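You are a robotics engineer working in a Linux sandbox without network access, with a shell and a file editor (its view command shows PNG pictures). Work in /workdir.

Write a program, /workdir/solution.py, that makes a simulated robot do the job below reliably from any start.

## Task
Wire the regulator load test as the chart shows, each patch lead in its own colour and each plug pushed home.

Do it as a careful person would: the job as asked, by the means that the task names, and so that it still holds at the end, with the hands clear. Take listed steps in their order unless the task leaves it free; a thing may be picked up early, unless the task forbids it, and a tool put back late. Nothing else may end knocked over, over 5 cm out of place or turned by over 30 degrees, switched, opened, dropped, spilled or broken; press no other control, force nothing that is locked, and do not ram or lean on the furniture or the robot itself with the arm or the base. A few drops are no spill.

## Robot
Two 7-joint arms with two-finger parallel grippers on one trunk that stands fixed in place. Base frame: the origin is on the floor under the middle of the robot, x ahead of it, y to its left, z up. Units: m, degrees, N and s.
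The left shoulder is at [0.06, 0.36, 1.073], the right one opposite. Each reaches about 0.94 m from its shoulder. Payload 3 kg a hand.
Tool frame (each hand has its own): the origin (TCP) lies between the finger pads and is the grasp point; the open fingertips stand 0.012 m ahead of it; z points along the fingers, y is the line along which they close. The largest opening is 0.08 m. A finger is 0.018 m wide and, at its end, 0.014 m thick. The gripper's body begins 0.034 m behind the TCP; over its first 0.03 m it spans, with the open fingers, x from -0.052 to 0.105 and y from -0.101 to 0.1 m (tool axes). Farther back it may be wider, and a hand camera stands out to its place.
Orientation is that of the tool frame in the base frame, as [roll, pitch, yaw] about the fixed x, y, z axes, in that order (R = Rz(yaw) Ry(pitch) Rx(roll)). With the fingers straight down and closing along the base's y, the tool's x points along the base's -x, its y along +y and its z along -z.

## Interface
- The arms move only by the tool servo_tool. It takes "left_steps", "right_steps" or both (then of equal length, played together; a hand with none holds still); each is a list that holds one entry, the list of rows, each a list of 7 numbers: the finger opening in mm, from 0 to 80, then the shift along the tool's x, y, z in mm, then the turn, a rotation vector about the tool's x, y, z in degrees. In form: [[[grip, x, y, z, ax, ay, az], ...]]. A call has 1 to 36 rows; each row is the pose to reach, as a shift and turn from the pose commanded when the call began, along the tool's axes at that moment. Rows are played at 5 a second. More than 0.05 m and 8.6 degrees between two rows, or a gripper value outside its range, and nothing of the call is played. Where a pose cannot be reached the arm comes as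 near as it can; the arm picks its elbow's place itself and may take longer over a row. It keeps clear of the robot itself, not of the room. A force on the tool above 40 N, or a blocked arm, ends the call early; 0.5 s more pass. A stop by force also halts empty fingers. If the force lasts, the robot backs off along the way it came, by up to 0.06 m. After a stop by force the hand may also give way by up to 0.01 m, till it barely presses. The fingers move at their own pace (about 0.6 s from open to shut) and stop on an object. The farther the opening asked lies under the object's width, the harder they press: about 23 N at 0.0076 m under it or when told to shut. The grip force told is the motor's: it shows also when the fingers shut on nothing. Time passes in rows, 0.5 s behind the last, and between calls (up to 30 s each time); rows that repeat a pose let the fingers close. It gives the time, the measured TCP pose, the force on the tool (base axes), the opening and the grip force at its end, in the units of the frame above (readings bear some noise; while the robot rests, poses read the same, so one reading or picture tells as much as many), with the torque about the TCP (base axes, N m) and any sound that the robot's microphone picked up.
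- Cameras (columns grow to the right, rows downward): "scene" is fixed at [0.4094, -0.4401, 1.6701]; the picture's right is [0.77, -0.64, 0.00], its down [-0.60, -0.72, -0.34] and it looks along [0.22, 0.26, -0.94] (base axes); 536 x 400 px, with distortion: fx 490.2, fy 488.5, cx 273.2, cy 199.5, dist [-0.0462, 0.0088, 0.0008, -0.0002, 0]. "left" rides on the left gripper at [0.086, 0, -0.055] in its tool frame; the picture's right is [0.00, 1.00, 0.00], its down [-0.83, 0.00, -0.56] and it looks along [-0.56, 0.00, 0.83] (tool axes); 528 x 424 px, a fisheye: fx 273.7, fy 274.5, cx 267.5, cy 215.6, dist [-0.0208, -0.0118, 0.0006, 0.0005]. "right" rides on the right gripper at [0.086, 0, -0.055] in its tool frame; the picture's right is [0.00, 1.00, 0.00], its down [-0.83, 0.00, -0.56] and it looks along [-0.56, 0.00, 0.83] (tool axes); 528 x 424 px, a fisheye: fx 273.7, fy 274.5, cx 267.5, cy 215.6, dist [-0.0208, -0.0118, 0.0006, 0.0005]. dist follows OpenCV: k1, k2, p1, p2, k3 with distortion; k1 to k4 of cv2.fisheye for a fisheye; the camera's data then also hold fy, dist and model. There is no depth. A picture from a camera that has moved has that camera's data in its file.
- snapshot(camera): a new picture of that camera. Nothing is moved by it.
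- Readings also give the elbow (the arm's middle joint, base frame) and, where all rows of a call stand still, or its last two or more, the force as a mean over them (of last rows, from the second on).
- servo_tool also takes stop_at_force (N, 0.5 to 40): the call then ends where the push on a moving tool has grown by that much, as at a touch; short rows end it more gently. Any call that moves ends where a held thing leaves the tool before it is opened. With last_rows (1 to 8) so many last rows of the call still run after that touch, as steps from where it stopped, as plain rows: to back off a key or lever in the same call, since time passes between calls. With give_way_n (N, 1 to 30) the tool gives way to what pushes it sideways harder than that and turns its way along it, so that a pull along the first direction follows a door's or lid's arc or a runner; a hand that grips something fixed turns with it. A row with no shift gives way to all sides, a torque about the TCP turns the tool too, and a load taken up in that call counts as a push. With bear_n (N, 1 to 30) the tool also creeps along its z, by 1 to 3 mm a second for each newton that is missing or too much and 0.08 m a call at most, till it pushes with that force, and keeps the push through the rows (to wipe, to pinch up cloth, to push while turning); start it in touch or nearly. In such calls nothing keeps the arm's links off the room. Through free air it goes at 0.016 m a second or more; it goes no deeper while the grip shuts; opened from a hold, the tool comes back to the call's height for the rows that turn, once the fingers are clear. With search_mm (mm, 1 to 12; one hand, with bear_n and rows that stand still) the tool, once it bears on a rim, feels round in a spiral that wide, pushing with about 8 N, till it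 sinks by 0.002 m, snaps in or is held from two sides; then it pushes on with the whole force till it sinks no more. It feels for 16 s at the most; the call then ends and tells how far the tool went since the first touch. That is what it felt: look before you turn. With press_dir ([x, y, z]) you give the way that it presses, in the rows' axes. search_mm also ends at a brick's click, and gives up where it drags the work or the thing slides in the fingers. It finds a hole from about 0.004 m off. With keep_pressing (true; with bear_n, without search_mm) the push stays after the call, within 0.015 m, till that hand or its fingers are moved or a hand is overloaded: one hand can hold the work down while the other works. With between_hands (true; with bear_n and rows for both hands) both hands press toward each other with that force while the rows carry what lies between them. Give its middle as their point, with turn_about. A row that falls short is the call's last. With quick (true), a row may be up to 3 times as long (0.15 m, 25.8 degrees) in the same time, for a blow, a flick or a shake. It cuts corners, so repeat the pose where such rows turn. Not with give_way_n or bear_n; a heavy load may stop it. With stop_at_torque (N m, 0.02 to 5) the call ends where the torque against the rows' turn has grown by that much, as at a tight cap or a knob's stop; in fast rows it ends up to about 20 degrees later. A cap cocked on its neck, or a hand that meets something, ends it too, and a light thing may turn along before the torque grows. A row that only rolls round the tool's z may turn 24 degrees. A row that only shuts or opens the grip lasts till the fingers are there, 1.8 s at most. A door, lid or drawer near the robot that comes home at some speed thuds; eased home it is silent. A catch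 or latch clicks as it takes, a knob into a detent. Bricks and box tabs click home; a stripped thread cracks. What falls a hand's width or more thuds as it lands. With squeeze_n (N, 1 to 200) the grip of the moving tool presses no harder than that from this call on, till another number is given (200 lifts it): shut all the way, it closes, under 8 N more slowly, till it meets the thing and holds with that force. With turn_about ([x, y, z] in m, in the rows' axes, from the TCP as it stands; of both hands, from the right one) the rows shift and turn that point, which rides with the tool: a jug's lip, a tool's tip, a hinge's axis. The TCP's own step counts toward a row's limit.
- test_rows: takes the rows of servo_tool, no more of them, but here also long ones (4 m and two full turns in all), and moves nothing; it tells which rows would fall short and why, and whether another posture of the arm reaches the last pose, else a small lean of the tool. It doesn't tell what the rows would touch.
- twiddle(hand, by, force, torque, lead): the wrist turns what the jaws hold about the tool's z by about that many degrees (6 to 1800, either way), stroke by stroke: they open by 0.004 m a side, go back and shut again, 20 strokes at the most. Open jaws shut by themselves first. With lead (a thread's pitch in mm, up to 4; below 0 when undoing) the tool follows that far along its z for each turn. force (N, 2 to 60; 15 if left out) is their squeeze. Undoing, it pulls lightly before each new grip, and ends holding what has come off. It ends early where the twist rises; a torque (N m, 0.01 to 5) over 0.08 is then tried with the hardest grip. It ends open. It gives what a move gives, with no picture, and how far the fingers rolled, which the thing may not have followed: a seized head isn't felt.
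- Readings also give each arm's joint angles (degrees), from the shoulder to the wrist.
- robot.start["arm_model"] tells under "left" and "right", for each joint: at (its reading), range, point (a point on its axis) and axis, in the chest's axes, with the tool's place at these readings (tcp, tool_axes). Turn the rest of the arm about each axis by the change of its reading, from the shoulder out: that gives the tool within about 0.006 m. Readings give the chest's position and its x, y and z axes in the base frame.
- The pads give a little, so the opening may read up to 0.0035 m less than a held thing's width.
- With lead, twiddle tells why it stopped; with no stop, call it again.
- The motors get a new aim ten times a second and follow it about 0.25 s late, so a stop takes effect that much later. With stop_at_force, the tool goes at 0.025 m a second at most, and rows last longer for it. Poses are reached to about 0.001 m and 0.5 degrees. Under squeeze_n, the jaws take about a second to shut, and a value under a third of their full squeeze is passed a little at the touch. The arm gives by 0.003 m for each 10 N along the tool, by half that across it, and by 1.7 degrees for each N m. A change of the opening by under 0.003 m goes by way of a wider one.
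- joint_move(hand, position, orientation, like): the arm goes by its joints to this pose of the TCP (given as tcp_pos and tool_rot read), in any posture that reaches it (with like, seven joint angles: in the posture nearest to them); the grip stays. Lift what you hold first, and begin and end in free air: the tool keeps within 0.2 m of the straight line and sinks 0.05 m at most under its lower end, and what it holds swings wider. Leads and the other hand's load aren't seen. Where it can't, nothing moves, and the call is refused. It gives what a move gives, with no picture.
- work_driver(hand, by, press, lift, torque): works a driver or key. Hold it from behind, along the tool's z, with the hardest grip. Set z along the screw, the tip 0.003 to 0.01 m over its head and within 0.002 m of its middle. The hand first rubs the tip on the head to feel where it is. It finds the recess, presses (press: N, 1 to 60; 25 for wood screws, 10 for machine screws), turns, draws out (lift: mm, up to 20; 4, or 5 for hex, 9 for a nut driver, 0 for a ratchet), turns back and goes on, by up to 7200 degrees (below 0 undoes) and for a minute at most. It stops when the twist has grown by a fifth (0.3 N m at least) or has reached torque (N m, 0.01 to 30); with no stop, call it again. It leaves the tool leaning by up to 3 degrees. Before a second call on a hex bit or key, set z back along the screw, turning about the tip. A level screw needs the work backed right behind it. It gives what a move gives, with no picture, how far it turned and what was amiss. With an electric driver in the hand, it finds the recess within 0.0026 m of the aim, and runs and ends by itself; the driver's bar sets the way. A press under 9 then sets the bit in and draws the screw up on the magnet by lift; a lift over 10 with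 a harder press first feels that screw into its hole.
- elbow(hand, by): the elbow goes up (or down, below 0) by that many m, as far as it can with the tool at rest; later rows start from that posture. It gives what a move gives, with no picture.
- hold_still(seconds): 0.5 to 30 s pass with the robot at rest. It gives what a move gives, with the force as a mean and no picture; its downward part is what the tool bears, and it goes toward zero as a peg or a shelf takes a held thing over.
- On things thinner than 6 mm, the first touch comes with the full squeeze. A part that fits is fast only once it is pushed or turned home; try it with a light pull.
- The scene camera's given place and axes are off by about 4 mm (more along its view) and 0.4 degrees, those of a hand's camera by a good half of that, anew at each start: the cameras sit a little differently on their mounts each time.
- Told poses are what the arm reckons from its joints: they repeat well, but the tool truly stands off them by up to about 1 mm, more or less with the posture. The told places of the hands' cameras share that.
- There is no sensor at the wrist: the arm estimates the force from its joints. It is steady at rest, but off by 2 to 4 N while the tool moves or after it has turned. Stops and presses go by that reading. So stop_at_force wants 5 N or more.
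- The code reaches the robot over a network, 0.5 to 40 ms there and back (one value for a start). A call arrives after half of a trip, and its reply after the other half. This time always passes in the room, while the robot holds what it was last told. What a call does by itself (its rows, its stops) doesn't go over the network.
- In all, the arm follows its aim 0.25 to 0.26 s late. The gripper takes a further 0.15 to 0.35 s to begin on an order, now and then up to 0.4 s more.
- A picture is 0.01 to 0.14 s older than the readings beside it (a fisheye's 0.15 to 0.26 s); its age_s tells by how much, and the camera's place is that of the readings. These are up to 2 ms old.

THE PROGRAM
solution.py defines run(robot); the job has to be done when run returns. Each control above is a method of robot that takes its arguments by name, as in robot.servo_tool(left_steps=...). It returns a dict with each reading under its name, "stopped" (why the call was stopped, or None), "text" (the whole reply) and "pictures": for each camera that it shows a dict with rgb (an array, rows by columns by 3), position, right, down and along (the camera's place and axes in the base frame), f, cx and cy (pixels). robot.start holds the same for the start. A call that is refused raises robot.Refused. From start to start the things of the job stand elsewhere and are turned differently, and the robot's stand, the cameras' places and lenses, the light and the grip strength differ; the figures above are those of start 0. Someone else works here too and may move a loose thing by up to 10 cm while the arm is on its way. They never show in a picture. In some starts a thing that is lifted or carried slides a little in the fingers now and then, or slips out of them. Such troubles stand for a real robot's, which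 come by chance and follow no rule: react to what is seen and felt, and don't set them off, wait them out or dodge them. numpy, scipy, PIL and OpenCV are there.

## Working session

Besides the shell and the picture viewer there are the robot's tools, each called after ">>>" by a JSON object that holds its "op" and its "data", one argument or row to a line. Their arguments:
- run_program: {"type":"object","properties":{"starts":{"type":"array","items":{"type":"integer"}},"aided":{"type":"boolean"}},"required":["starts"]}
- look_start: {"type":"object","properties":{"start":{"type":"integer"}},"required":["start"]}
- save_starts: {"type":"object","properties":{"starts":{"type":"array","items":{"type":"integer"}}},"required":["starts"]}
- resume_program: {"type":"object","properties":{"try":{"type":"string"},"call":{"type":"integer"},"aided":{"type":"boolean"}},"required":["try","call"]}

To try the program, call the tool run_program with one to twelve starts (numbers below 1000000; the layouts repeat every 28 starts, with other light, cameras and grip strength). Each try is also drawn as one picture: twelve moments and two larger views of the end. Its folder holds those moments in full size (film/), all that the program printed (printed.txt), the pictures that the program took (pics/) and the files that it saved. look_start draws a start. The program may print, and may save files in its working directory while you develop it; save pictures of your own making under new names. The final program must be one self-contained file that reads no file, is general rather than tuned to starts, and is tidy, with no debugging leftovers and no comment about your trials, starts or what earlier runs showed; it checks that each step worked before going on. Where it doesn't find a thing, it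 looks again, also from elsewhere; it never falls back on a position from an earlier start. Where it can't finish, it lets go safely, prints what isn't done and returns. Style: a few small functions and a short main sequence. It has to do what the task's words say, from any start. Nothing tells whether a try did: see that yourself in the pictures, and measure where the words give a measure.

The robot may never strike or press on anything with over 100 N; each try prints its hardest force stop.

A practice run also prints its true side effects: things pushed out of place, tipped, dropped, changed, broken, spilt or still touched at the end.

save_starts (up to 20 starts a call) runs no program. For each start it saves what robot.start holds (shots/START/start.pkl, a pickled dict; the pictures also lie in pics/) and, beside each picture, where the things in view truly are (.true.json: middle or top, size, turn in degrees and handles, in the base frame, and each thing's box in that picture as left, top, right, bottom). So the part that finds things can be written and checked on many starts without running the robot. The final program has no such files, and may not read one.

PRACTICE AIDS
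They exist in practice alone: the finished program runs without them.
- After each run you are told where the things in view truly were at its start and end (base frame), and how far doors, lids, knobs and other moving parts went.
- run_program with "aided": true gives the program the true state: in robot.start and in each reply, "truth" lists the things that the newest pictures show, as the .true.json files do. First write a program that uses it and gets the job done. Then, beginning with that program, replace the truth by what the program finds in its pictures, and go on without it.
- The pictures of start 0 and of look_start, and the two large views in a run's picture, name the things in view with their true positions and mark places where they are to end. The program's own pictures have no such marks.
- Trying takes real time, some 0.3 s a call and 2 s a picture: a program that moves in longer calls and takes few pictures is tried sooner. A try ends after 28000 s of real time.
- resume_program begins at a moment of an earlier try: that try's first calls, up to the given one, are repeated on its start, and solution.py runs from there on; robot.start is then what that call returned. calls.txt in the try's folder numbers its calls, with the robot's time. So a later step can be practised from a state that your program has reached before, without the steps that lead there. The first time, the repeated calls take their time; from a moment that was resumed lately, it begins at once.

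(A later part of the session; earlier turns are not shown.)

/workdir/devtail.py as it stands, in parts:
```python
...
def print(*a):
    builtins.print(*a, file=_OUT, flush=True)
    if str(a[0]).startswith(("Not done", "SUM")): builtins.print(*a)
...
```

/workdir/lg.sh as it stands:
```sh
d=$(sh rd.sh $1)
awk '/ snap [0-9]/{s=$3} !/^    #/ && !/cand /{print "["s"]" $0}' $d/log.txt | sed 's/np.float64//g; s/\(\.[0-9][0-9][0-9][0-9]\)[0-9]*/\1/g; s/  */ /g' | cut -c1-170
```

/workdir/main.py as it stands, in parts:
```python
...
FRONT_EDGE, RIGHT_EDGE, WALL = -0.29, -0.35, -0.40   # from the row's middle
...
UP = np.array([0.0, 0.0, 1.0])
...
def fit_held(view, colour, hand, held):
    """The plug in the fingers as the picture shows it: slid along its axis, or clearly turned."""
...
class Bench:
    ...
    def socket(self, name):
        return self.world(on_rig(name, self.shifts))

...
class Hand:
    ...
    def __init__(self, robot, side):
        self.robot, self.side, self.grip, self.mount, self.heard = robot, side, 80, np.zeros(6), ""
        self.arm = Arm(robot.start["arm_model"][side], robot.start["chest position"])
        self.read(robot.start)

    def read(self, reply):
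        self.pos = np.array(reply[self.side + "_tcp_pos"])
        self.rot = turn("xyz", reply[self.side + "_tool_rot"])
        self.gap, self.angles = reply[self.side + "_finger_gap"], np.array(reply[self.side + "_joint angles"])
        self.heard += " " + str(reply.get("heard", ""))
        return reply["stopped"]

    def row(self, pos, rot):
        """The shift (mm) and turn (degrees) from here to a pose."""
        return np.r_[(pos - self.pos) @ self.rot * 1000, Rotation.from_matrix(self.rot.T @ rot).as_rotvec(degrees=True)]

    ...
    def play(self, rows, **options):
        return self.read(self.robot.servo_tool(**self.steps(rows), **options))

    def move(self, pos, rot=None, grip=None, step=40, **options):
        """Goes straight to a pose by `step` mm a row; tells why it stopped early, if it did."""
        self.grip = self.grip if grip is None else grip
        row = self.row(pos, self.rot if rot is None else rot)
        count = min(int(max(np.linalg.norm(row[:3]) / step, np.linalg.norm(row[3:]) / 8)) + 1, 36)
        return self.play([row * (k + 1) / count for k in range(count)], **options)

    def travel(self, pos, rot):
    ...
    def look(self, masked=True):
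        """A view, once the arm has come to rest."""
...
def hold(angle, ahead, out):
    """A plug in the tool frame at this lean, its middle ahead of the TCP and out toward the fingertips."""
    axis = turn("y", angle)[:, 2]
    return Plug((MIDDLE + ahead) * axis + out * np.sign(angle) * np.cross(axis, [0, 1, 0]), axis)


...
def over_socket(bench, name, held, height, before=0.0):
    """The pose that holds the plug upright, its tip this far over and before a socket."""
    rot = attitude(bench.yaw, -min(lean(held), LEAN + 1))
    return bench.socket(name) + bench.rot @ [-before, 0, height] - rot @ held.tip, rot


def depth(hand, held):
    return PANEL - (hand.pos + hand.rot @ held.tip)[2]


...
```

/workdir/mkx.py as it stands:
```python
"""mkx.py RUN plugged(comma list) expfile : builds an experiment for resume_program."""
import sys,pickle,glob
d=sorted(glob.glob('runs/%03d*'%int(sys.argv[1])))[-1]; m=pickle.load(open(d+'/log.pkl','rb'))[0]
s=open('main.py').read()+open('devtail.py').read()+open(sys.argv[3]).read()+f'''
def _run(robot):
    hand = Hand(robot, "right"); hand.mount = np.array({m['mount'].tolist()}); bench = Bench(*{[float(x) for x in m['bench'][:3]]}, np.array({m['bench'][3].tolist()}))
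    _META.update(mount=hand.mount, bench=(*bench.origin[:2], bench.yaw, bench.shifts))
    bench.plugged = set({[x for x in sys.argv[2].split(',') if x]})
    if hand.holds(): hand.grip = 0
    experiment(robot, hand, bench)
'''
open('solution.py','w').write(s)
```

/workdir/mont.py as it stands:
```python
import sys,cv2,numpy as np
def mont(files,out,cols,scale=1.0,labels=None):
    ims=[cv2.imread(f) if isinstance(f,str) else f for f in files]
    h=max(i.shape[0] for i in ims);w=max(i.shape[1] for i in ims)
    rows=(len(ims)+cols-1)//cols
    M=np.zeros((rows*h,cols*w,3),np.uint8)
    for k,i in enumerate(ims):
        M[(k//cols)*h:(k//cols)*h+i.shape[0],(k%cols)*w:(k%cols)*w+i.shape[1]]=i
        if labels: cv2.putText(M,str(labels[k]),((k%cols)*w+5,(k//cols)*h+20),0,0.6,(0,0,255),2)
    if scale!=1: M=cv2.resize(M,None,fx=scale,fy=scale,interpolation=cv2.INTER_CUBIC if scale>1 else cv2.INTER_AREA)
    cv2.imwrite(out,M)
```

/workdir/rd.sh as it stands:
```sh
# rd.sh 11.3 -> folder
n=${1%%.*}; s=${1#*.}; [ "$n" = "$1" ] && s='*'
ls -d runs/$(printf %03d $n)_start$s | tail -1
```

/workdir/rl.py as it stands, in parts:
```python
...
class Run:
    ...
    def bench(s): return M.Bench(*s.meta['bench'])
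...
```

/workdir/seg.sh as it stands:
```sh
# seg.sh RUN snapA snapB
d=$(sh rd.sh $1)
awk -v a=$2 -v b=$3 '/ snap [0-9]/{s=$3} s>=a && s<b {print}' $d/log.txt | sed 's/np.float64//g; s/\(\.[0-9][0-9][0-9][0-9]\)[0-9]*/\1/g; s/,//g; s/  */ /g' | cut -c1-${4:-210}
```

```bash
cd /workdir && sh lg.sh 13.8 | grep -v "TRUE far\|grasp cost\| close [a-z]* [0-9]" | sed -n '18,75p'; sh seg.sh 13.8 35 37 170; python3 rl.py 13.8 18,23,24,25,29,30,31,35,36,37,38,40 4 0.72
```

```text
[17] pushed 16.4 snap [ 0.764 -0.113 0.7716]
[18]== black SUPPLY - True
[20]yellow ranked [[1.17, 0.0]] [([-0.115, 0.269, 0.756], [-2.0, -2.0])]
[22] TRUE close yellow err [ 0.6 -0.7 0. ] pitch 0.0 true 0 yaw -6.1 true -6
[22] lay [0.632 0.085 0.767] [180. -10. 135.]
[23] held fit [(0.56, [1.9, -0.0, -0.2, -0.6]), (0.497, [1.9, 0.6, -0.3, -0.7])]
[23] TRUE prior yellow err [ 1.2 -1.2 0.9] pitch 87.3 true 86 yaw -4.7 true 0
[23] TRUE held yellow err [ 1.2 -1.1 -1. ] pitch 87.5 true 86 yaw -5.1 true 0
[23] depth 6.2
[23] pushed 16.6 snap [ 0.7654 -0.0107 0.7714]
[24]== yellow METER COM True
[26]yellow ranked [[0.49, 0.0]] [([-0.094, 0.221, 0.76], [-5.0, 16.0])]
[28] TRUE close yellow err [ 0.1 -0.5 0.5] pitch 21.5 true 20 yaw -5.2 true -27
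[28] lay [0.61 0.048 0.767] [180. -32. 150.]
[29] held fit [(0.553, [1.5, 0.0, 0.0, -0.8]), (0.495, [1.6, 1.1, 3.0, -0.8])]
[29] TRUE prior yellow err [ 1.4 -0.8 1. ] pitch 89.9 true 89 yaw -142.6 true -45
[29] TRUE held yellow err [ 1.4 -0.8 -0.5] pitch 89.9 true 89 yaw -138.6 true -45
[29] depth 7.4
[29] pushed 16.2 snap [ 0.7653 -0.1717 0.7718]
[30]== yellow IN + True
[32]red ranked [[0.23, 0.0], [0.46, 1.0]] [([-0.192, -0.085, 0.756], [32.0, -0.0]), ([-0.215, -0.047, 0.756], [29.0, -2.0])]
[34] TRUE close red err [-0.8 0.5 0. ] pitch 0.0 true 0 yaw 32.2 true 32
[35] held fit [(0.537, [-0.8, 0.0, 0.0, -1.0]), (0.479, [-0.5, 2.2, 1.9, -1.1])]
[35] TRUE prior red err [ 0.4 -0.3 -1. ] pitch 89.8 true 90 yaw -90.2 true 0
[35] TRUE held red err [ 0.4 -0.3 -0.2] pitch 89.8 true 90 yaw -86.2 true 0
[35] depth 8.0
[35] pushed 16.2 snap [ 0.7645 -0.0726 0.7718]
[36]== red SUPPLY + True
[40]red ranked [[0.44, 0.0]] [([-0.021, -0.092, 0.804], [136.0, 29.0])]
[42]== red METER A False
[44]red ranked [[1.16, 0.0]] [([-0.119, 0.086, 0.76], [52.0, 3.0])]
[46] TRUE close red err [ 0.3 0.4 -0.7] pitch 10.4 true 9 yaw 52.2 true -19
[46] lay [ 0.598 -0.142 0.767] [ 180. -30. -165.]
[47] held fit [(0.47, [-1.8, 0.0, 0.0, -1.0]), (0.412, [-1.9, 1.0, 7.2, -0.9])]
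[47] TRUE prior red err [ 0.5 -0.3 -1.4] pitch 80.3 true 85 yaw -0.1 true -90
[47] TRUE held red err [ 0.8 -0.3 0.3] pitch 80.3 true 85 yaw -0.1 true -90
[47] depth 0.7
[47] searched 8.5
[47] pushed 15.0 snap [0.7628 0.0296 0.773 ]
[48]== red METER A True
[50]blue ranked [[0.15, 0.0]] [([-0.214, -0.217, 0.755], [-22.0, -0.0])]
[52] TRUE close blue err [ 0.4 -0.3 0. ] pitch 0.0 true 0 yaw -22.1 true -22
[53] held fit [(0.568, [0.5, 0.0, -0.0, -0.6]), (0.501, [0.5, 0.3, 2.3, -0.6])]
[53] TRUE prior blue err [ 0.3 -1. 0.1] pitch 89.7 true 89 yaw 71.8 true 0
[53] TRUE held blue err [ 0.3 -1. -0.4] pitch 89.7 true 89 yaw 72.0 true 0
[53] depth 5.7
[53] pushed 16.3 snap [ 0.7648 -0.2518 0.7717]
[54]== blue OUT - True
[56]blue ranked [[0.83, 0.0]] [([-0.099, -0.167, 0.756], [18.0, -1.0])]
[58] TRUE close blue err [-0. -0.5 0. ] pitch 0.0 true 0 yaw 18.9 true 19
[58] lay [ 0.622 -0.322 0.768] [ 180. -30. -165.]
[59] held fit [(0.517, [1.6, -0.0, 0.0, -0.8]), (0.474, [1.2, 1.8, -12.8, -0.9])]
[59] TRUE prior blue err [ 0.1 -0.9 1.6] pitch 89.7 true 89 yaw 37.4 true 45
[59] TRUE held blue err [ 0.1 -0.9 0. ] pitch 89.7 true 89 yaw 37.4 true 45
[59] depth 7.7
[59] pushed 16.4 snap [ 0.7645 -0.391 0.7716]
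[60]== blue LOAD - True
[62]green ranked [[0.41, 0.0], [1.17, 1.0]] [([-0.206, 0.054, 0.757], [23.0, -3.0]), ([-0.099, 0.253, 0.757], [-91.0, 3.0])]
 #241 snap 35
 held fit [(0.537 [-0.8 0.0 0.0 -1.0]) (0.479 [-0.5 2.2 1.9 -1.1])]
 TRUE prior red err [ 0.4 -0.3 -1. ] pitch 89.8 true 90 yaw -90.2 true 0
 TRUE held red err [ 0.4 -0.3 -0.2] pitch 89.8 true 90 yaw -86.2 true 0
 #242 t307 servo [0.7552 -0.0732 0.8265] [179.7 40.0 179.6] F [2.6 2.6 -0.4] gap 0.0112 q [48 52 -29 101 -8 -3 45] 
 #243 t308 servo [0.7548 -0.0729 0.8245] [-179.3 40.1 -179.8] F [3.0 2.2 -0.6] gap 0.0112 q [49 53 -30 101 -8 -3 45] 
 #244 t309 servo [0.7558 -0.0728 0.8134] [-180.0 40.1 -179.6] F [1.7 2.4 2.9] gap 0.0112 q [48 54 -29 100 -8 -4 44] {'stop_at_force': 9} 
 depth 8.0
 #245 t311 servo [0.7556 -0.0729 0.8052] [179.4 40.5 -180.0] F [-3.0 -2.4 16.8] gap 0.0112 q [48 55 -29 99 -7 -6 45] {'stop_at_force': 26} snap 
 pushed 16.2 snap [ 0.7645 -0.0726 0.7718]
 #246 t313 servo [0.7556 -0.0729 0.8052] [179.4 40.5 -180.0] F [0.1 -0.1 -0.5] gap 0.0202 q [48 55 -29 100 -7 -6 45] 
 #247 t315 servo [0.7248 -0.0734 0.8151] [-179.7 31.5 179.8] F [-0.1 -1.4 -2.7] gap 0.0202 q [44 47 -22 104 -9 4 41] 
 #248 t316 hold_ [0.7249 -0.0732 0.8153] [-179.7 31.4 179.8] F [-0.5 -1.2 -2.3] gap 0.0202 q [44 47 -22 104 -9 4 41] {'seconds': 0.6} 
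 #249 snap 36
 #250 t317 joint [0.6637 -0.0821 0.8669] [179.8 20.8 179.8] F [27.4 -12.7 -9.6] gap 0.0205 q [36 31 -12 115 -12 16 38] {'hand': 'right' 'position': [0.6536 -0.0729 0.87] 
== red SUPPLY + True
 #251 t318 joint [0.6693 -0.1015 0.8825] [-179.1 14.8 178.5] F [23.4 1.3 -13.1] gap 0.0191 q [29 29 -5 112 -10 27 35] {'hand': 'right' 'position': [0.6486 -0.1075 0.9034]
 #252 t327 servo [0.6765 -0.1019 0.8806] [-179.2 15.7 178.2] F [6.3 -0.4 -4.5] gap 0.0266 q [29 30 -6 111 -11 26 35] 
 #253 t328 hold_ [0.6765 -0.1019 0.8803] [-179.1 15.7 178.2] F [5.6 -0.8 -4.6] gap 0.0268 q [29 30 -6 111 -11 26 35] {'seconds': 0.6} 
runs/013_start8 79 79
```

View /workdir/v/a.png

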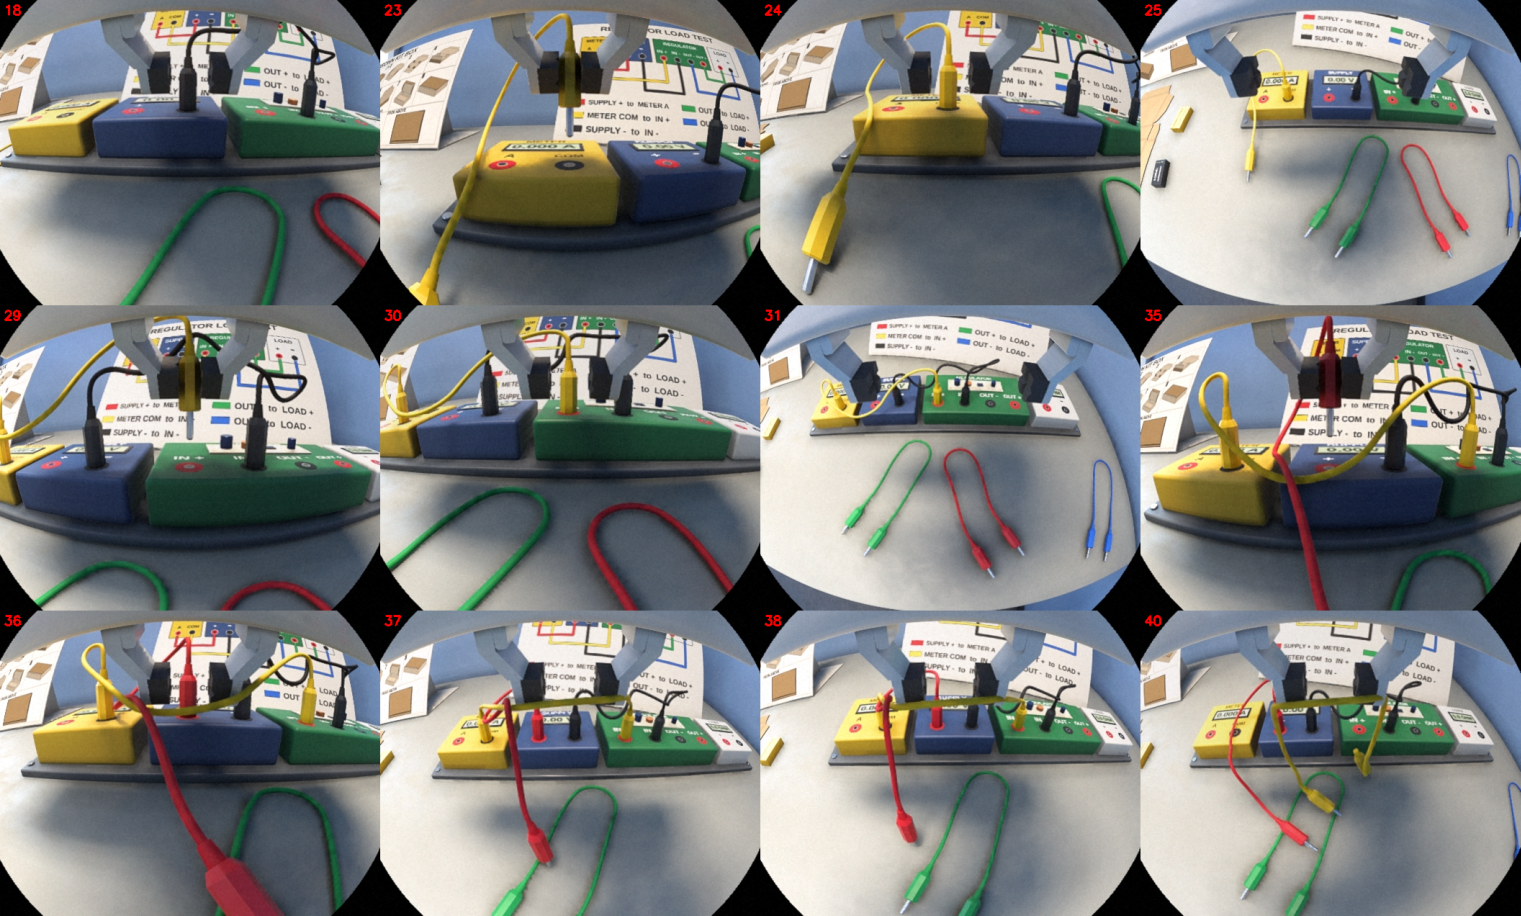

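```bash
cd /workdir && cat > sl.sh <<'EOF'
# sl.sh RUN a b : short log between snaps
sh lg.sh $1 | grep -v "TRUE far\|TRUE prior\| close [a-z]* [0-9]" | awk -v a=${2:-0} -v b=${3:-999} '{s=substr($0,2)+0} s>=a && s<=b' | sed 's/ yaw -\?[0-9.]* true -\?[0-9]*$//; s/,//g' | awk '/grasp cost/{g=$0; next} {if(g)print g; g=""; print}'
EOF
sh sl.sh 13.5 8 46;  python3 rl.py 13.5 11,12,13,16,17,24,25,30,31,32,43,44 4 0.72
```

```text
[8]black ranked [[0.07 0.0] [0.16 1.0]] [([-0.199 -0.008 0.756] [-20.0 -1.0]) ([-0.187 0.033 0.757] [-21.0 1.0])]
[8] grasp cost 0.01 [ 0.4685 -0.2398 0.7646] gap 22 lean 41 tilt 50
[10] TRUE close black err [-0.6 0. 0. ] pitch 0.0 true 0
[10] grasp cost 0.00 [ 0.469 -0.2403 0.7646] gap 22 lean 40 tilt 50
[11] held fit [(0.65 [-0.4 -0.0 0.0 0.8]) (0.583 [-0.3 1.1 1.8 0.8])]
[11] TRUE held black err [ 0.3 -0.8 -0.2] pitch 89.7 true 89
[11] depth 1.8
[11] searched 10.5
[11] pushed 16.6 snap [ 0.6641 -0.2622 0.7714]
[12]== black IN - True
[14]black ranked [] [([-0.025 0.226 0.757] [-102.0 -3.0])]
[16]black ranked [] [([-0.027 0.203 0.758] [-71.0 -9.0])]
[18]black ranked [[3.19 0.0]] [([-0.005 -0.071 0.793] [169.0 43.0])]
[18] grasp cost 3.05 [ 0.6572 -0.3017 0.8044] gap 30 lean 53 tilt -10
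[20]== black SUPPLY - False
[22]yellow ranked [[1.01 0.0] [0.63 1.0]] [([-0.089 0.252 0.756] [-6.0 -4.0]) ([-0.093 0.208 0.756] [-7.0 -0.0])]
[22] grasp cost 0.61 [ 0.5714 -0.0224 0.7676] gap 22 lean 70 tilt 20
[24] TRUE close yellow err [-0.5 -0.2 0. ] pitch 0.0 true 0
[24] grasp cost 0.60 [ 0.5709 -0.0226 0.7675] gap 22 lean 70 tilt 20
[24] lay [ 0.52 -0.025 0.768] [180. -20. 180.]
[25] held fit [(0.58 [0.4 -0.0 0.0 0.8]) (0.518 [0.3 -0.1 5.4 0.8])]
[25] TRUE held yellow err [ 0. -0.7 0.1] pitch 89.9 true 90
[25] depth 7.1
[25] pushed 16.3 snap [ 0.664 -0.222 0.7717]
[26]== yellow IN + True
[28]yellow ranked [[1.46 0.0]] [([-0.034 0.063 0.776] [-23.0 55.0])]
[28] grasp cost 1.12 [ 0.6247 -0.1671 0.7845] gap 25 lean 34 tilt 0
[30] TRUE close yellow err [-2.2 -0.8 0.5] pitch 56.0 true 56
[30] grasp cost 1.32 [ 0.625 -0.1667 0.7837] gap 21 lean 33 tilt 0
[30] lay [ 0.511 -0.193 0.767] [180. -50. 180.]
[31] held fit [(0.529 [9.4 -0.0 0.0 0.9]) (0.475 [9.5 -1.3 3.8 1.0])]
[31] TRUE held yellow err [ 4.1 -1.8 -0.3] pitch 89.0 true 82
[31] depth 0.1
[31] searched 16.2
[31] pushed 16.6 [ 0.6548 -0.0635 0.7714]
[31] pushed 16.8 [ 0.6644 -0.0603 0.7712]
[32] held fit [(0.241 [4.7 -0.0 0.0 0.2]) (0.17 [5.2 0.1 46.2 0.9])]
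[32] TRUE held yellow err [17.4 -1.2 -0.8] pitch 89.9 true 0
[32] depth 9.3
[32] pushed 21.5 [ 0.6668 -0.0611 0.7665]
[32] pushed 15.6 [ 0.6644 -0.0594 0.7724]
[33] held fit [(0.25 [-1.1 -0.0 -0.0 0.4]) (0.204 [-0.5 -0.8 -18.8 0.5])]
[33] TRUE held yellow err [20.8 -2.9 6.6] pitch 89.5 true 0
[33] depth 9.3
[33] pushed 15.0 [ 0.6601 -0.0601 0.773 ]
[33]== yellow METER COM False
[35]yellow ranked [[9.05 0.0]] [([-0.044 0.244 0.756] [-129.0 -1.0])]
[35] grasp cost 8.71 [0.6148 0.014 0.7642] gap 65 lean -93 tilt 0
[37] TRUE close yellow err [-2. -1.1 0. ] pitch 0.0 true 0
[37] grasp cost 8.42 [0.6149 0.0149 0.764 ] gap 65 lean -90 tilt 0
[37] lay [ 0.509 -0.087 0.763] [180. -1. -45.]
[37]== yellow METER COM False
[39]yellow ranked [[0.42 0.0]] [([-0.154 0.141 0.76] [-92.0 16.0])]
[39] grasp cost 0.08 [ 0.5081 -0.0918 0.7699] gap 22 lean 44 tilt 30
[41] TRUE close yellow err [-0.7 -0.9 0. ] pitch 0.0 true 0
[41] grasp cost 0.20 [ 0.5095 -0.0947 0.7656] gap 22 lean 50 tilt 40
[41] lay [ 0.509 -0.087 0.765] [-180. -40. 135.]
[42] held fit [(0.494 [-1.2 0.0 -0.0 0.7]) (0.418 [-1.8 -0.3 10.5 0.6])]
[42] TRUE held yellow err [ 1.8 -0.8 -0.2] pitch 87.6 true 80
[42] depth 0.1
[42] searched 0.6
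[43] held fit [(0.511 [-1.0 -0.0 -0.0 0.6]) (0.443 [-1.4 -0.4 6.8 0.6])]
[43] TRUE held yellow err [ 2.1 -1.3 0.9] pitch 88.4 true 82
[43] depth 0.0
[43] searched 8.9
[43] pushed 15.6 snap [ 0.6672 -0.0609 0.7724]
[44]== yellow METER COM True
[46]red ranked [[3.79 0.0] [4.68 1.0]] [([-0.192 -0.097 0.757] [61.0 -9.0]) ([-0.202 -0.081 0.757] [28.0 1.0])]
runs/013_start5 104 104
```

View /workdir/v/a.png

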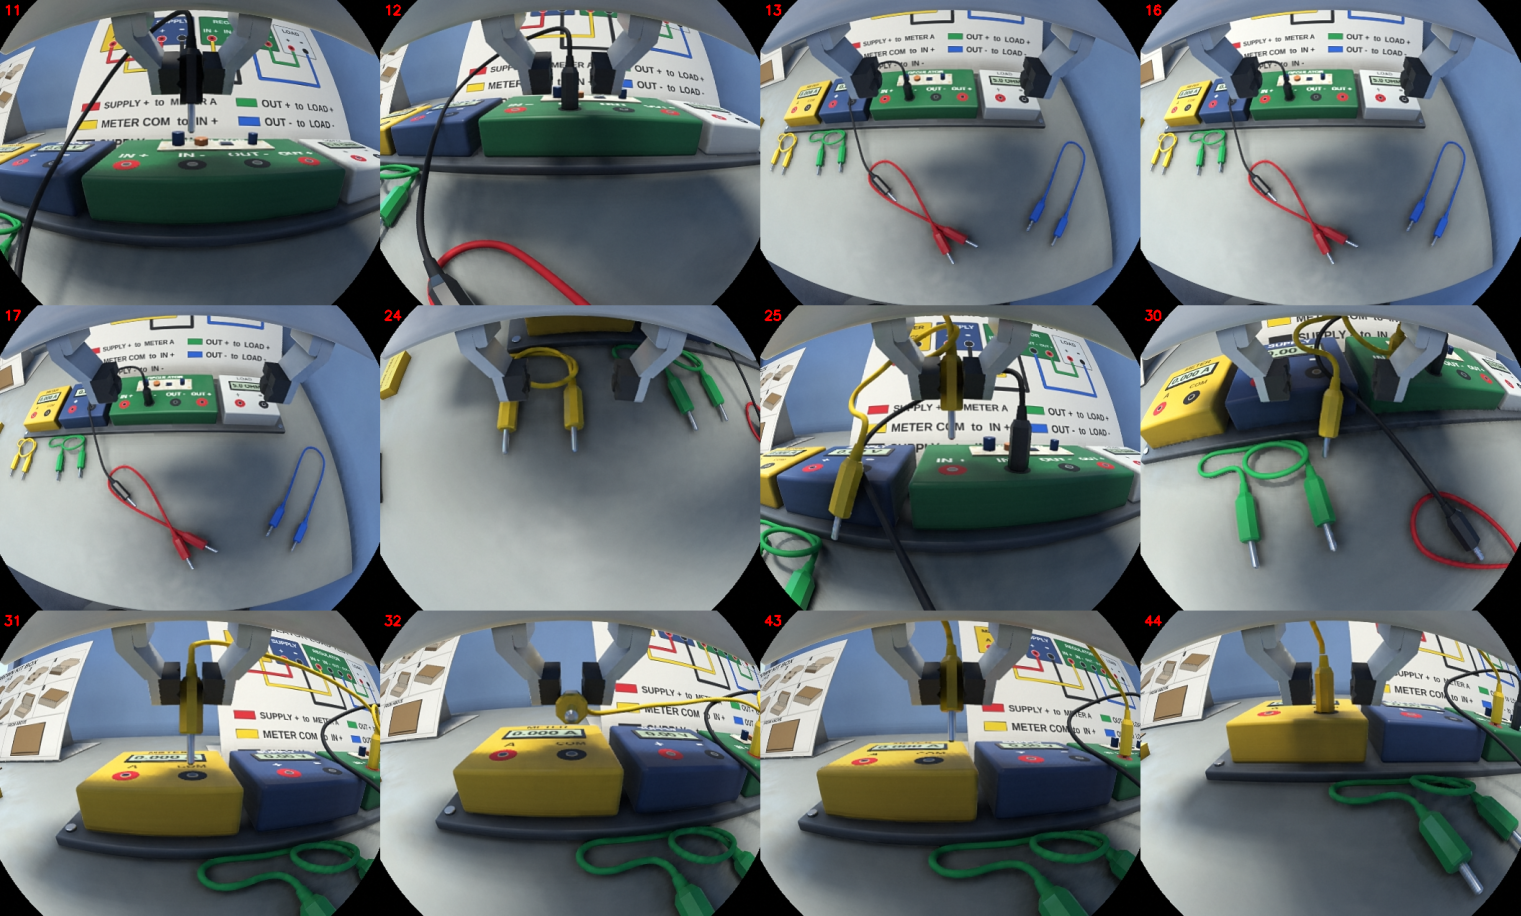

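```bash
cd /workdir && sh sl.sh 13.10 12 26 | grep -v "depth\|held";  sh sl.sh 13.10 50 66;  sh seg.sh 13.10 56 58 150 | grep "#"; sh sl.sh 13.2 60 88 | grep -v "TRUE close\|grasp cost\|lay"; python3 rl.py 13.10 13,54,56,57,60,61,89,90 4 0.72; cp v/a.png v/b.png; python3 rl.py 13.2 62,65,66,67,72,74,75,81 4 0.72; python3 -c "
import cv2,numpy as np; cv2.imwrite('v/a.png',np.vstack([cv2.imread('v/b.png'),cv2.imread('v/a.png')]))"
```

```text
[12]== black IN - True
[14]black ranked [] [([-0.003 -0.071 0.79] [170.0 43.0])]
[16]black ranked [] [([-0.002 -0.071 0.79] [171.0 43.0])]
[18]black ranked [] [([-0.002 -0.071 0.789] [168.0 42.0])]
[20]yellow ranked [[0.03 0.0] [0.38 1.0]] [([-0.211 0.156 0.756] [-25.0 -1.0]) ([-0.194 0.196 0.756] [-24.0 -2.0])]
[20] grasp cost 0.01 [ 0.5574 -0.0245 0.7647] gap 22 lean 41 tilt 50
[22] TRUE close yellow err [0.4 1.3 0. ] pitch 0.0 true 0
[22] grasp cost 0.00 [ 0.5568 -0.0244 0.7646] gap 22 lean 40 tilt 50
[22]== yellow IN + False
[24]yellow ranked [[0.36 0.0] [0.04 1.0]] [([-0.193 0.197 0.756] [-24.0 -1.0]) ([-0.211 0.157 0.757] [-24.0 -1.0])]
[24] grasp cost 0.03 [ 0.5573 -0.0241 0.7653] gap 22 lean 41 tilt 50
[26] TRUE close yellow err [0.3 1.4 0. ] pitch 0.0 true 0
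[51] TRUE close red err [ 0.6 2.4 -0.6] pitch 14.0 true 15
[51] grasp cost 0.32 [ 0.6308 -0.0115 0.7695] gap 22 lean 56 tilt 20
[51] lay [ 0.623 -0.01 0.767] [180. -34. 150.]
[52] held fit [(0.486 [1.3 0.0 -0.0 1.0]) (0.429 [1.4 1.1 3.4 1.0])]
[52] TRUE held red err [0.2 0. 0.8] pitch 89.9 true 90
[52] depth 1.1
[52] searched 10.1
[52] pushed 15.7 snap [0.7644 0.0304 0.7723]
[53]== red METER A True
[55]blue ranked [[5.72 0.0]] [([-0.107 -0.302 0.757] [-37.0 2.0])]
[55] grasp cost 5.58 [ 0.6494 -0.4744 0.7676] gap 22 lean 118 tilt -30
[57] TRUE close blue err [1.7 0.5 0. ] pitch 0.0 true 0
[57] grasp cost 7.09 [ 0.6505 -0.475 0.7675] gap 22 lean 120 tilt -30
[57]== blue OUT - False
[59]blue ranked [[6.54 0.0] [0.48 1.0]] [([-0.107 -0.302 0.756] [-37.0 2.0]) ([-0.093 -0.265 0.773] [-40.0 23.0])]
[59] grasp cost 0.33 [ 0.6702 -0.4426 0.784 ] gap 22 lean 57 tilt 10
[61]== blue OUT - False
[63]blue ranked [[6.34 0.0] [0.41 1.0]] [([-0.107 -0.302 0.756] [-37.0 2.0]) ([-0.093 -0.264 0.772] [-42.0 27.0])]
[63] grasp cost 0.27 [ 0.6703 -0.4422 0.7827] gap 22 lean 53 tilt 10
[65] TRUE close blue err [-11.7 3.6 16.2] pitch 7.2 true 0
[65] grasp cost 0.66 [ 0.6716 -0.4424 0.7839] gap 22 lean 73 tilt 10
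[65]== blue OUT - False
 #369 snap 56
 #370 t482 joint [0.6491 -0.4737 0.8382] [179.8 29.8 143.1] F [-0.1 -0.1 -0.8] gap 0.0036 q [24 32 -34 132 -7 -5 43] {'hand': 'right' 'position': [0.6
 #371 t483 servo [0.65 -0.4756 0.7921] [-179.8 30.0 143.1] F [-0.5 2.3 1.3] gap 0.0448 q [21 40 -31 129 -6 -10 44] 
 #372 t484 hold_ [0.6499 -0.4756 0.7921] [-179.8 30.0 143.1] F [-0.9 1.1 0.7] gap 0.0448 q [21 40 -31 129 -6 -10 44] {'seconds': 0.6} 
 #373 snap 57
 #374 t486 servo [0.6503 -0.4747 0.7837] [-179.8 30.4 143.9] F [-0.2 2.1 0.2] gap 0.0218 q [21 41 -30 129 -6 -11 44] 
 #375 t488 servo [0.6503 -0.4747 0.7713] [-179.6 30.2 144.0] F [-0.7 0.6 -2.2] gap 0.0218 q [20 43 -29 128 -5 -12 44] {'stop_at_force': 8} stopped in 
 #376 t489 servo [0.651 -0.4745 0.7985] [-179.9 30.2 144.0] F [0.3 1.0 -1.7] gap 0.0218 q [21 39 -30 130 -6 -10 43] stopped in row 3 (right hand): the
 #377 t490 joint [0.6464 -0.463 0.8339] [-175.8 19.9 151.4] F [-0.6 -0.6 -1.7] gap 0.0218 q [12 28 -22 128 -10 8 34] {'hand': 'right' 'position': [0.6
 #378 t491 joint [0.6428 -0.4515 0.8687] [-172.8 11.7 159.5] F [-0.3 -0.9 -1.2] gap 0.0218 q [5 22 -13 126 -12 24 25] {'hand': 'right' 'position': [0.
 #379 t493 joint [0.6338 -0.4286 0.9405] [179.8 -5.0 -179.8] F [0.7 -1.4 -1.4] gap 0.0218 q [4 17 -11 116 3 53 -9] {'hand': 'right' 'position': [0.634
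 #380 t495 servo [0.634 -0.4287 0.9406] [179.8 -5.0 -179.9] F [0.3 -1.2 -0.2] gap 0.08 q [4 17 -11 116 3 53 -9] 
 #381 t496 hold_ [0.634 -0.4287 0.9406] [179.8 -5.0 -179.9] F [0.7 -1.7 -0.5] gap 0.08 q [4 17 -11 116 3 53 -9] {'seconds': 0.6} 
[60]== green OUT + True
[62]green ranked [[2.62 0.0]] [([-0.098 -0.058 0.757] [75.0 -3.0])]
[65] held fit [(0.485 [-2.6 -0.0 -0.0 -0.2]) (0.414 [-2.5 -0.5 0.2 -0.1])]
[65] TRUE held green err [ 2.2 -0.3 1.3] pitch 78.6 true 78
[65] depth -1.0
[65] searched 4.5
[66] held fit [(0.485 [-0.3 0.0 -0.0 0.4]) (0.413 [-0.2 -0.1 2.7 0.4])]
[66] TRUE held green err [ 1.3 -0.4 1.5] pitch 79.1 true 79
[66] depth 4.2
[66] searched 4.9
[67] held fit [(0.483 [-0.2 -0.0 0.0 -0.0]) (0.411 [-0.2 -0.0 0.6 -0.0])]
[67] TRUE held green err [ 2. -0.8 1. ] pitch 79.5 true 80
[67] depth -2.0
[67] searched 3.9
[67]== green LOAD + False
[69]green ranked [[0.44 0.0]] [([-0.158 -0.044 0.76] [28.0 15.0])]
[72] held fit [(0.493 [1.6 0.0 0.0 0.0]) (0.431 [1.0 -0.5 10.5 0.0])]
[72] TRUE held green err [ 4.9 -1. 0.4] pitch 89.7 true 73
[72] depth 0.6
[72] searched 0.9
[73] held fit [(0.499 [-0.5 -0.0 -0.0 -0.2]) (0.433 [-1.0 -0.9 11.4 -0.2])]
[73] TRUE held green err [ 4.3 -0.9 0.1] pitch 89.8 true 73
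[73] depth 0.3
[73] searched 0.3
[74] held fit [(0.493 [0.6 -0.0 0.0 0.2]) (0.431 [-0.4 -0.7 11.5 0.2])]
[74] TRUE held green err [ 4.3 -0.3 0.5] pitch 89.8 true 74
[74] depth 0.8
[74] searched 14.8
[74] pushed 15.1 [ 0.6504 -0.451 0.7729]
[74]== green LOAD + False
[76]green ranked [[3.5 0.0]] [([-0.052 -0.023 0.757] [43.0 -1.0])]
[79] held fit [(0.433 [5.3 -0.0 -0.0 -0.0]) (0.385 [5.6 -0.4 -13.2 -0.1])]
[79] TRUE held green err [ 0.6 -0.7 0.8] pitch 74.2 true 75
[79] depth 2.8
[79] searched 3.3
[80] held fit [(0.463 [0.1 0.0 0.0 0.1]) (0.394 [0.3 0.1 -0.9 0.0])]
[80] TRUE held green err [ 0.9 -0.3 0.8] pitch 75.4 true 77
[80] depth -0.5
[80] searched 3.1
[81] held fit [(0.468 [-0.2 -0.0 -0.0 0.1]) (0.397 [-0.1 -0.2 0.4 0.1])]
[81] TRUE held green err [ 1.1 -0.2 0.7] pitch 73.7 true 75
[81] depth -1.4
[81] searched 3.2
[81]== green LOAD + False
[83]green ranked [[0.55 0.0]] [([-0.125 -0.139 0.756] [13.0 -1.0])]
[85]== green LOAD + False
[86]Not done: the green lead isn't plugged into LOAD +.
[87]SUM cpu 57 calls 628 pics 88 bla+ bla+ yel+ yel+ red+ red+ blu+ blu+ gre+ gre- gre- gre- gre-
runs/013_start10 93 93
runs/013_start2 88 88
```

View /workdir/v/a.png

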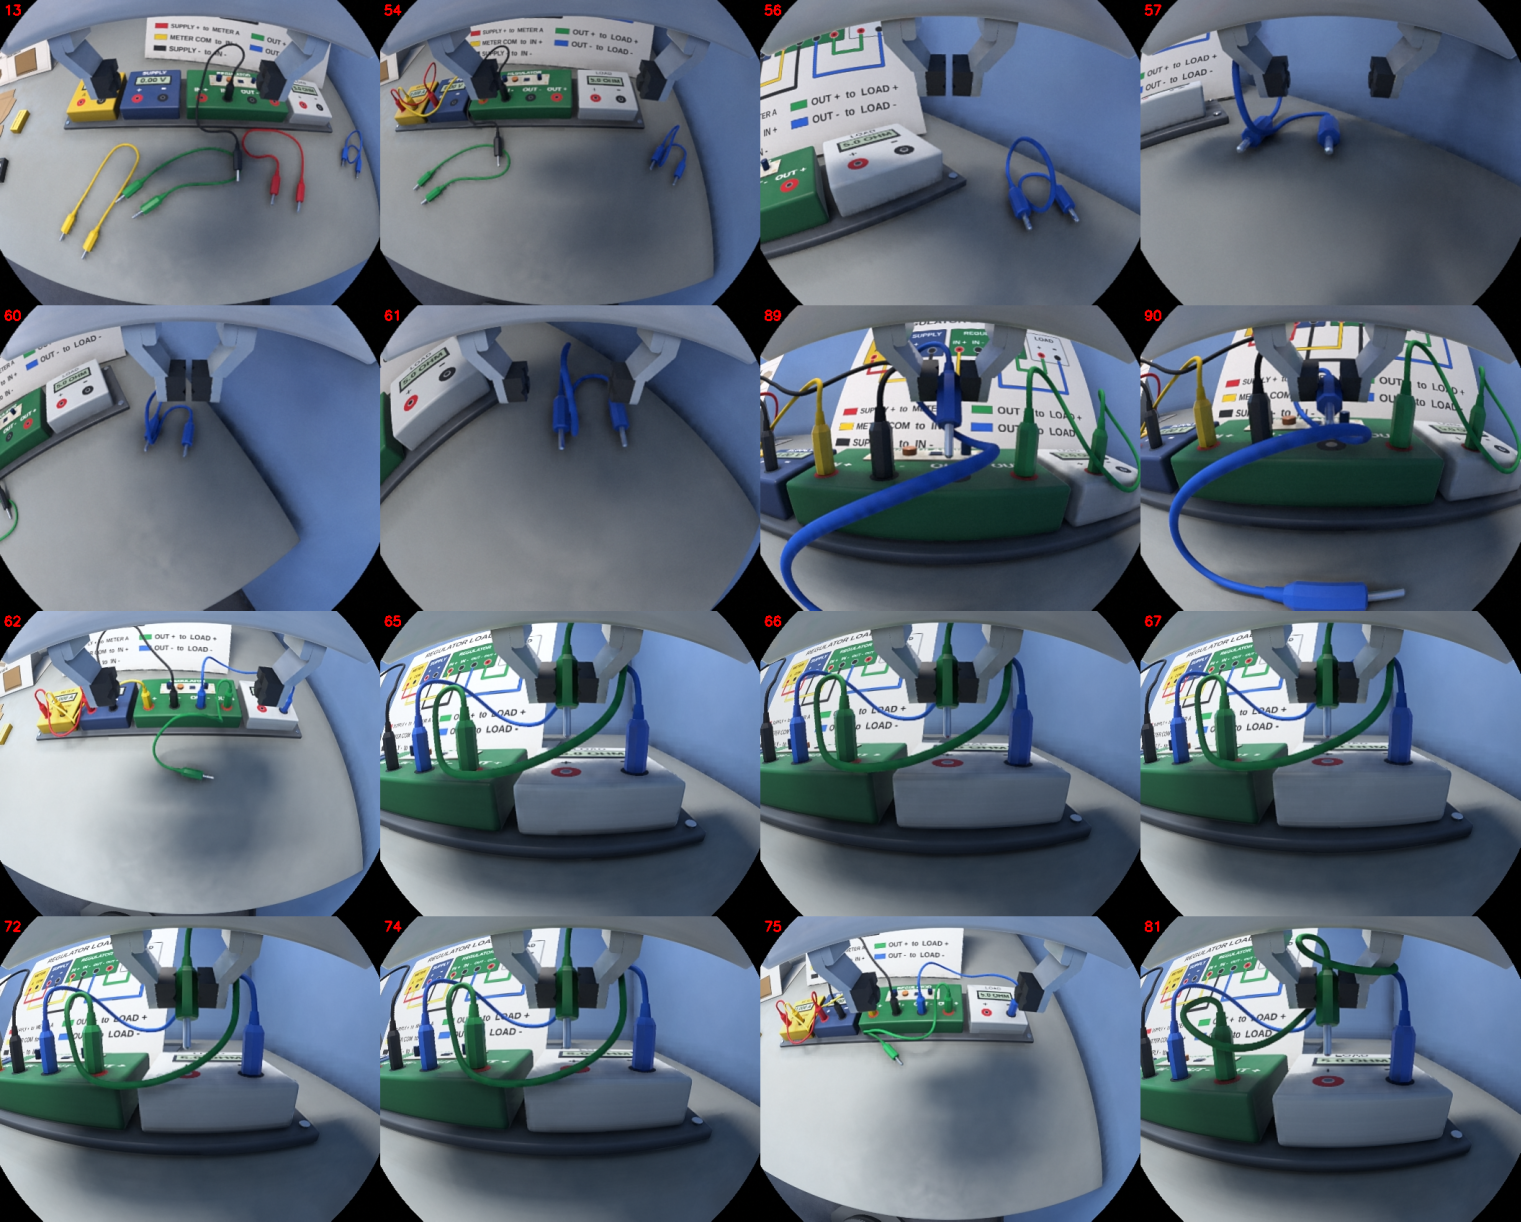

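```bash
cd /workdir && python3 - <<'EOF'
s=open('main.py').read()
def rep(a,b):
    global s
    assert s.count(a)>=1,a
    s=s.replace(a,b)
rep('''        row = self.row(pos, self.rot if rot is None else rot)
        count = min(int(max(np.linalg.norm(row[:3]) / step, np.linalg.norm(row[3:]) / 8)) + 1, 36)
        return self.play([row * (k + 1) / count for k in range(count)], **options)
''','''        rows = self.row(self.pos - self.shortfall, self.rot), self.row(pos - self.shortfall, self.rot if rot is None else rot)
        span = rows[1] - rows[0]
        count = min(int(max(np.linalg.norm(span[:3]) / step, np.linalg.norm(span[3:]) / 8)) + 1, 36)
        stopped = self.play(np.linspace(*rows, count + 1)[1:], **options)
        held_back = not stopped and np.linalg.norm(pos - self.pos) > 0.002
        self.shortfall = (pos - self.pos) * held_back    # the next rows count from the aim, not from the tool
        return stopped
''')
rep('''        self.read(robot.start)
''','''        self.shortfall = np.zeros(3)
        self.read(robot.start)
''')
open('main.py','w').write(s)
s=open('mkx.py').read()
rep("d=sorted(glob.glob('runs/%03d*'%int(sys.argv[1])))[-1]","import os; d=os.popen('sh rd.sh '+sys.argv[1]).read().strip()")
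rep("    bench.plugged =","    hand.arm.wall = bench.origin[1] + WALL\n    bench.plugged =")
open('mkx.py','w').write(s)
EOF
sh seg.sh 13.19 10 12 200 | tail -22
cat > e3.py <<'EOF'
def experiment(robot, hand, bench):
    name = NAME
    held = fit_held(hand.look(masked=False), "black", hand, hold(40, 0.005, 0.0086))
    for dy in (0, 0.7, 1.4, -0.7, -1.4):
        out = []
        for dx in (-2.8, -2.1, -1.4, -0.7, 0, 0.7, 1.4, 2.1, 2.8):
            off = np.array([dx, dy, 0]) / 1000
            for h in (0.004, 0.002):
                pos, rot = over_socket(bench, name, held, h); hand.move(pos + off, rot, step=5)
            at = (hand.pos + hand.rot @ held.tip - bench.socket(name)) * 1000
            st = hand.move(hand.pos - 0.008 * UP, step=1.5, stop_at_force=7)
            out.append("(%.1f %.1f)%.1f%s" % (at[0], at[1], depth(hand, held) * 1000, "s" if st else ""))
            hand.move(hand.pos + (depth(hand, held) + 0.003) * UP, step=5)
        print("SUM", *out)
        fit_held(hand.look(masked=False), "black", hand, held)
    print(_P.last["text"])
EOF
```

```text
 #48 t67 joint [0.5569 -0.1586 0.9254] [-176.7 -29.7 -172.9] F [0.7 1.2 -2.8] gap 0.0113 q [14 26 8 103 1 81 14] {'hand': 'right' 'position': [0.5571 -0.1579 0.9248] 'orientation': [-176.6101 -29.6669
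 #49 t68 joint [0.5631 -0.1581 1.0303] [179.7 -10.0 -179.8] F [2.2 1.7 -4.2] gap 0.0113 q [14 6 7 115 3 68 19] {'hand': 'right' 'position': [0.5628 -0.1579 1.03] 'orientation': [-180.0 -10.0000 -179.9
 #50 t69 joint [0.5631 -0.1788 1.0302] [179.7 -10.1 -179.7] F [0.1 2.4 -3.3] gap 0.0113 q [12 5 6 116 3 68 17] {'hand': 'right' 'position': [0.5628 -0.1785 1.03] 'orientation': [-180.0 -10.0000 -179.9
 #51 t70 joint [0.5633 -0.1787 0.8904] [-179.8 -9.9 -179.8] F [2.4 -0.1 -1.8] gap 0.0113 q [13 17 6 123 1 49 18] {'hand': 'right' 'position': [0.5628 -0.1785 0.89] 'orientation': [-180.0 -10.0000 -179
 #52 t72 joint [0.6344 -0.2081 0.8574] [180.0 14.8 180.0] F [0.8 2.2 -3.7] gap 0.0113 q [18 23 -4 128 -9 15 24] {'hand': 'right' 'position': [0.6342 -0.2086 0.8570] 'orientation': [-180.0 15.0000 -179
 #53 t73 joint [0.7542 -0.2082 0.8405] [-180.0 40.1 -179.9] F [2.4 1.3 -5.4] gap 0.0113 q [32 44 -21 113 -5 -13 27] {'hand': 'right' 'position': [0.7542 -0.2084 0.8400] 'orientation': [-180.0 40.1000 
 #54 t74 hold_ [0.7542 -0.2083 0.8404] [180.0 40.0 180.0] F [2.7 1.1 -5.5] gap 0.0113 q [32 44 -21 113 -5 -12 27] {'seconds': 0.6} 
 #55 snap 11
 held fit [(0.566 [0.3 0.0 0.0 1.3]) (0.508 [0.0 -0.0 9.9 1.3])]
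 TRUE prior black err [-0.2 0.7 0.4] pitch 89.9 true 88 yaw -0.0 true -1
 TRUE held black err [-0.2 0.7 0. ] pitch 89.9 true 88 yaw -0.0 true -1
 #56 t76 servo [0.7546 -0.2087 0.8271] [180.0 40.1 180.0] F [0.7 0.8 -3.3] gap 0.0113 q [32 46 -21 112 -5 -14 27] 
 #57 t76 servo [0.7547 -0.2086 0.826] [180.0 40.0 180.0] F [1.3 1.0 -3.5] gap 0.0113 q [32 46 -21 112 -5 -14 27] 
 #58 t78 servo [0.7543 -0.2086 0.8223] [179.9 40.2 179.9] F [0.5 1.8 0.7] gap 0.0113 q [32 46 -21 112 -5 -14 27] {'stop_at_force': 9} stopped in row 6 (right hand): the force on the tool changed by as
 depth 0.0
 #59 t83 servo [0.7552 -0.2105 0.8115] [-179.5 41.5 -179.1] F [1.4 1.2 2.5] gap 0.0113 q [32 48 -22 111 -4 -17 27] {'bear_n': 6 'search_mm': 5} stopped in row 2 (right hand): it sank and bears again o
 searched 10.6
 #60 t85 servo [0.7549 -0.2106 0.806] [-179.6 41.9 -179.3] F [-5.2 -3.9 15.3] gap 0.0113 q [32 50 -22 111 -3 -18 27] {'stop_at_force': 26} snap 
 pushed 16.1 snap [ 0.7646 -0.2107 0.7719]
 #61 t87 servo [0.7548 -0.2106 0.8062] [-179.5 41.9 -179.2] F [-0.2 -1.5 -0.4] gap 0.0202 q [33 50 -22 111 -3 -18 27] 
 #62 t88 servo [0.7255 -0.2111 0.8174] [179.9 31.7 179.9] F [-1.0 -0.6 -1.3] gap 0.0202 q [27 41 -15 116 -7 -6 25] 
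 #63 t89 hold_ [0.7255 -0.2109 0.8175] [179.8 31.7 179.9] F [-0.9 -0.8 -0.7] gap 0.0202 q [27 41 -15 116 -7 -6 25] {'seconds': 0.6} 
```

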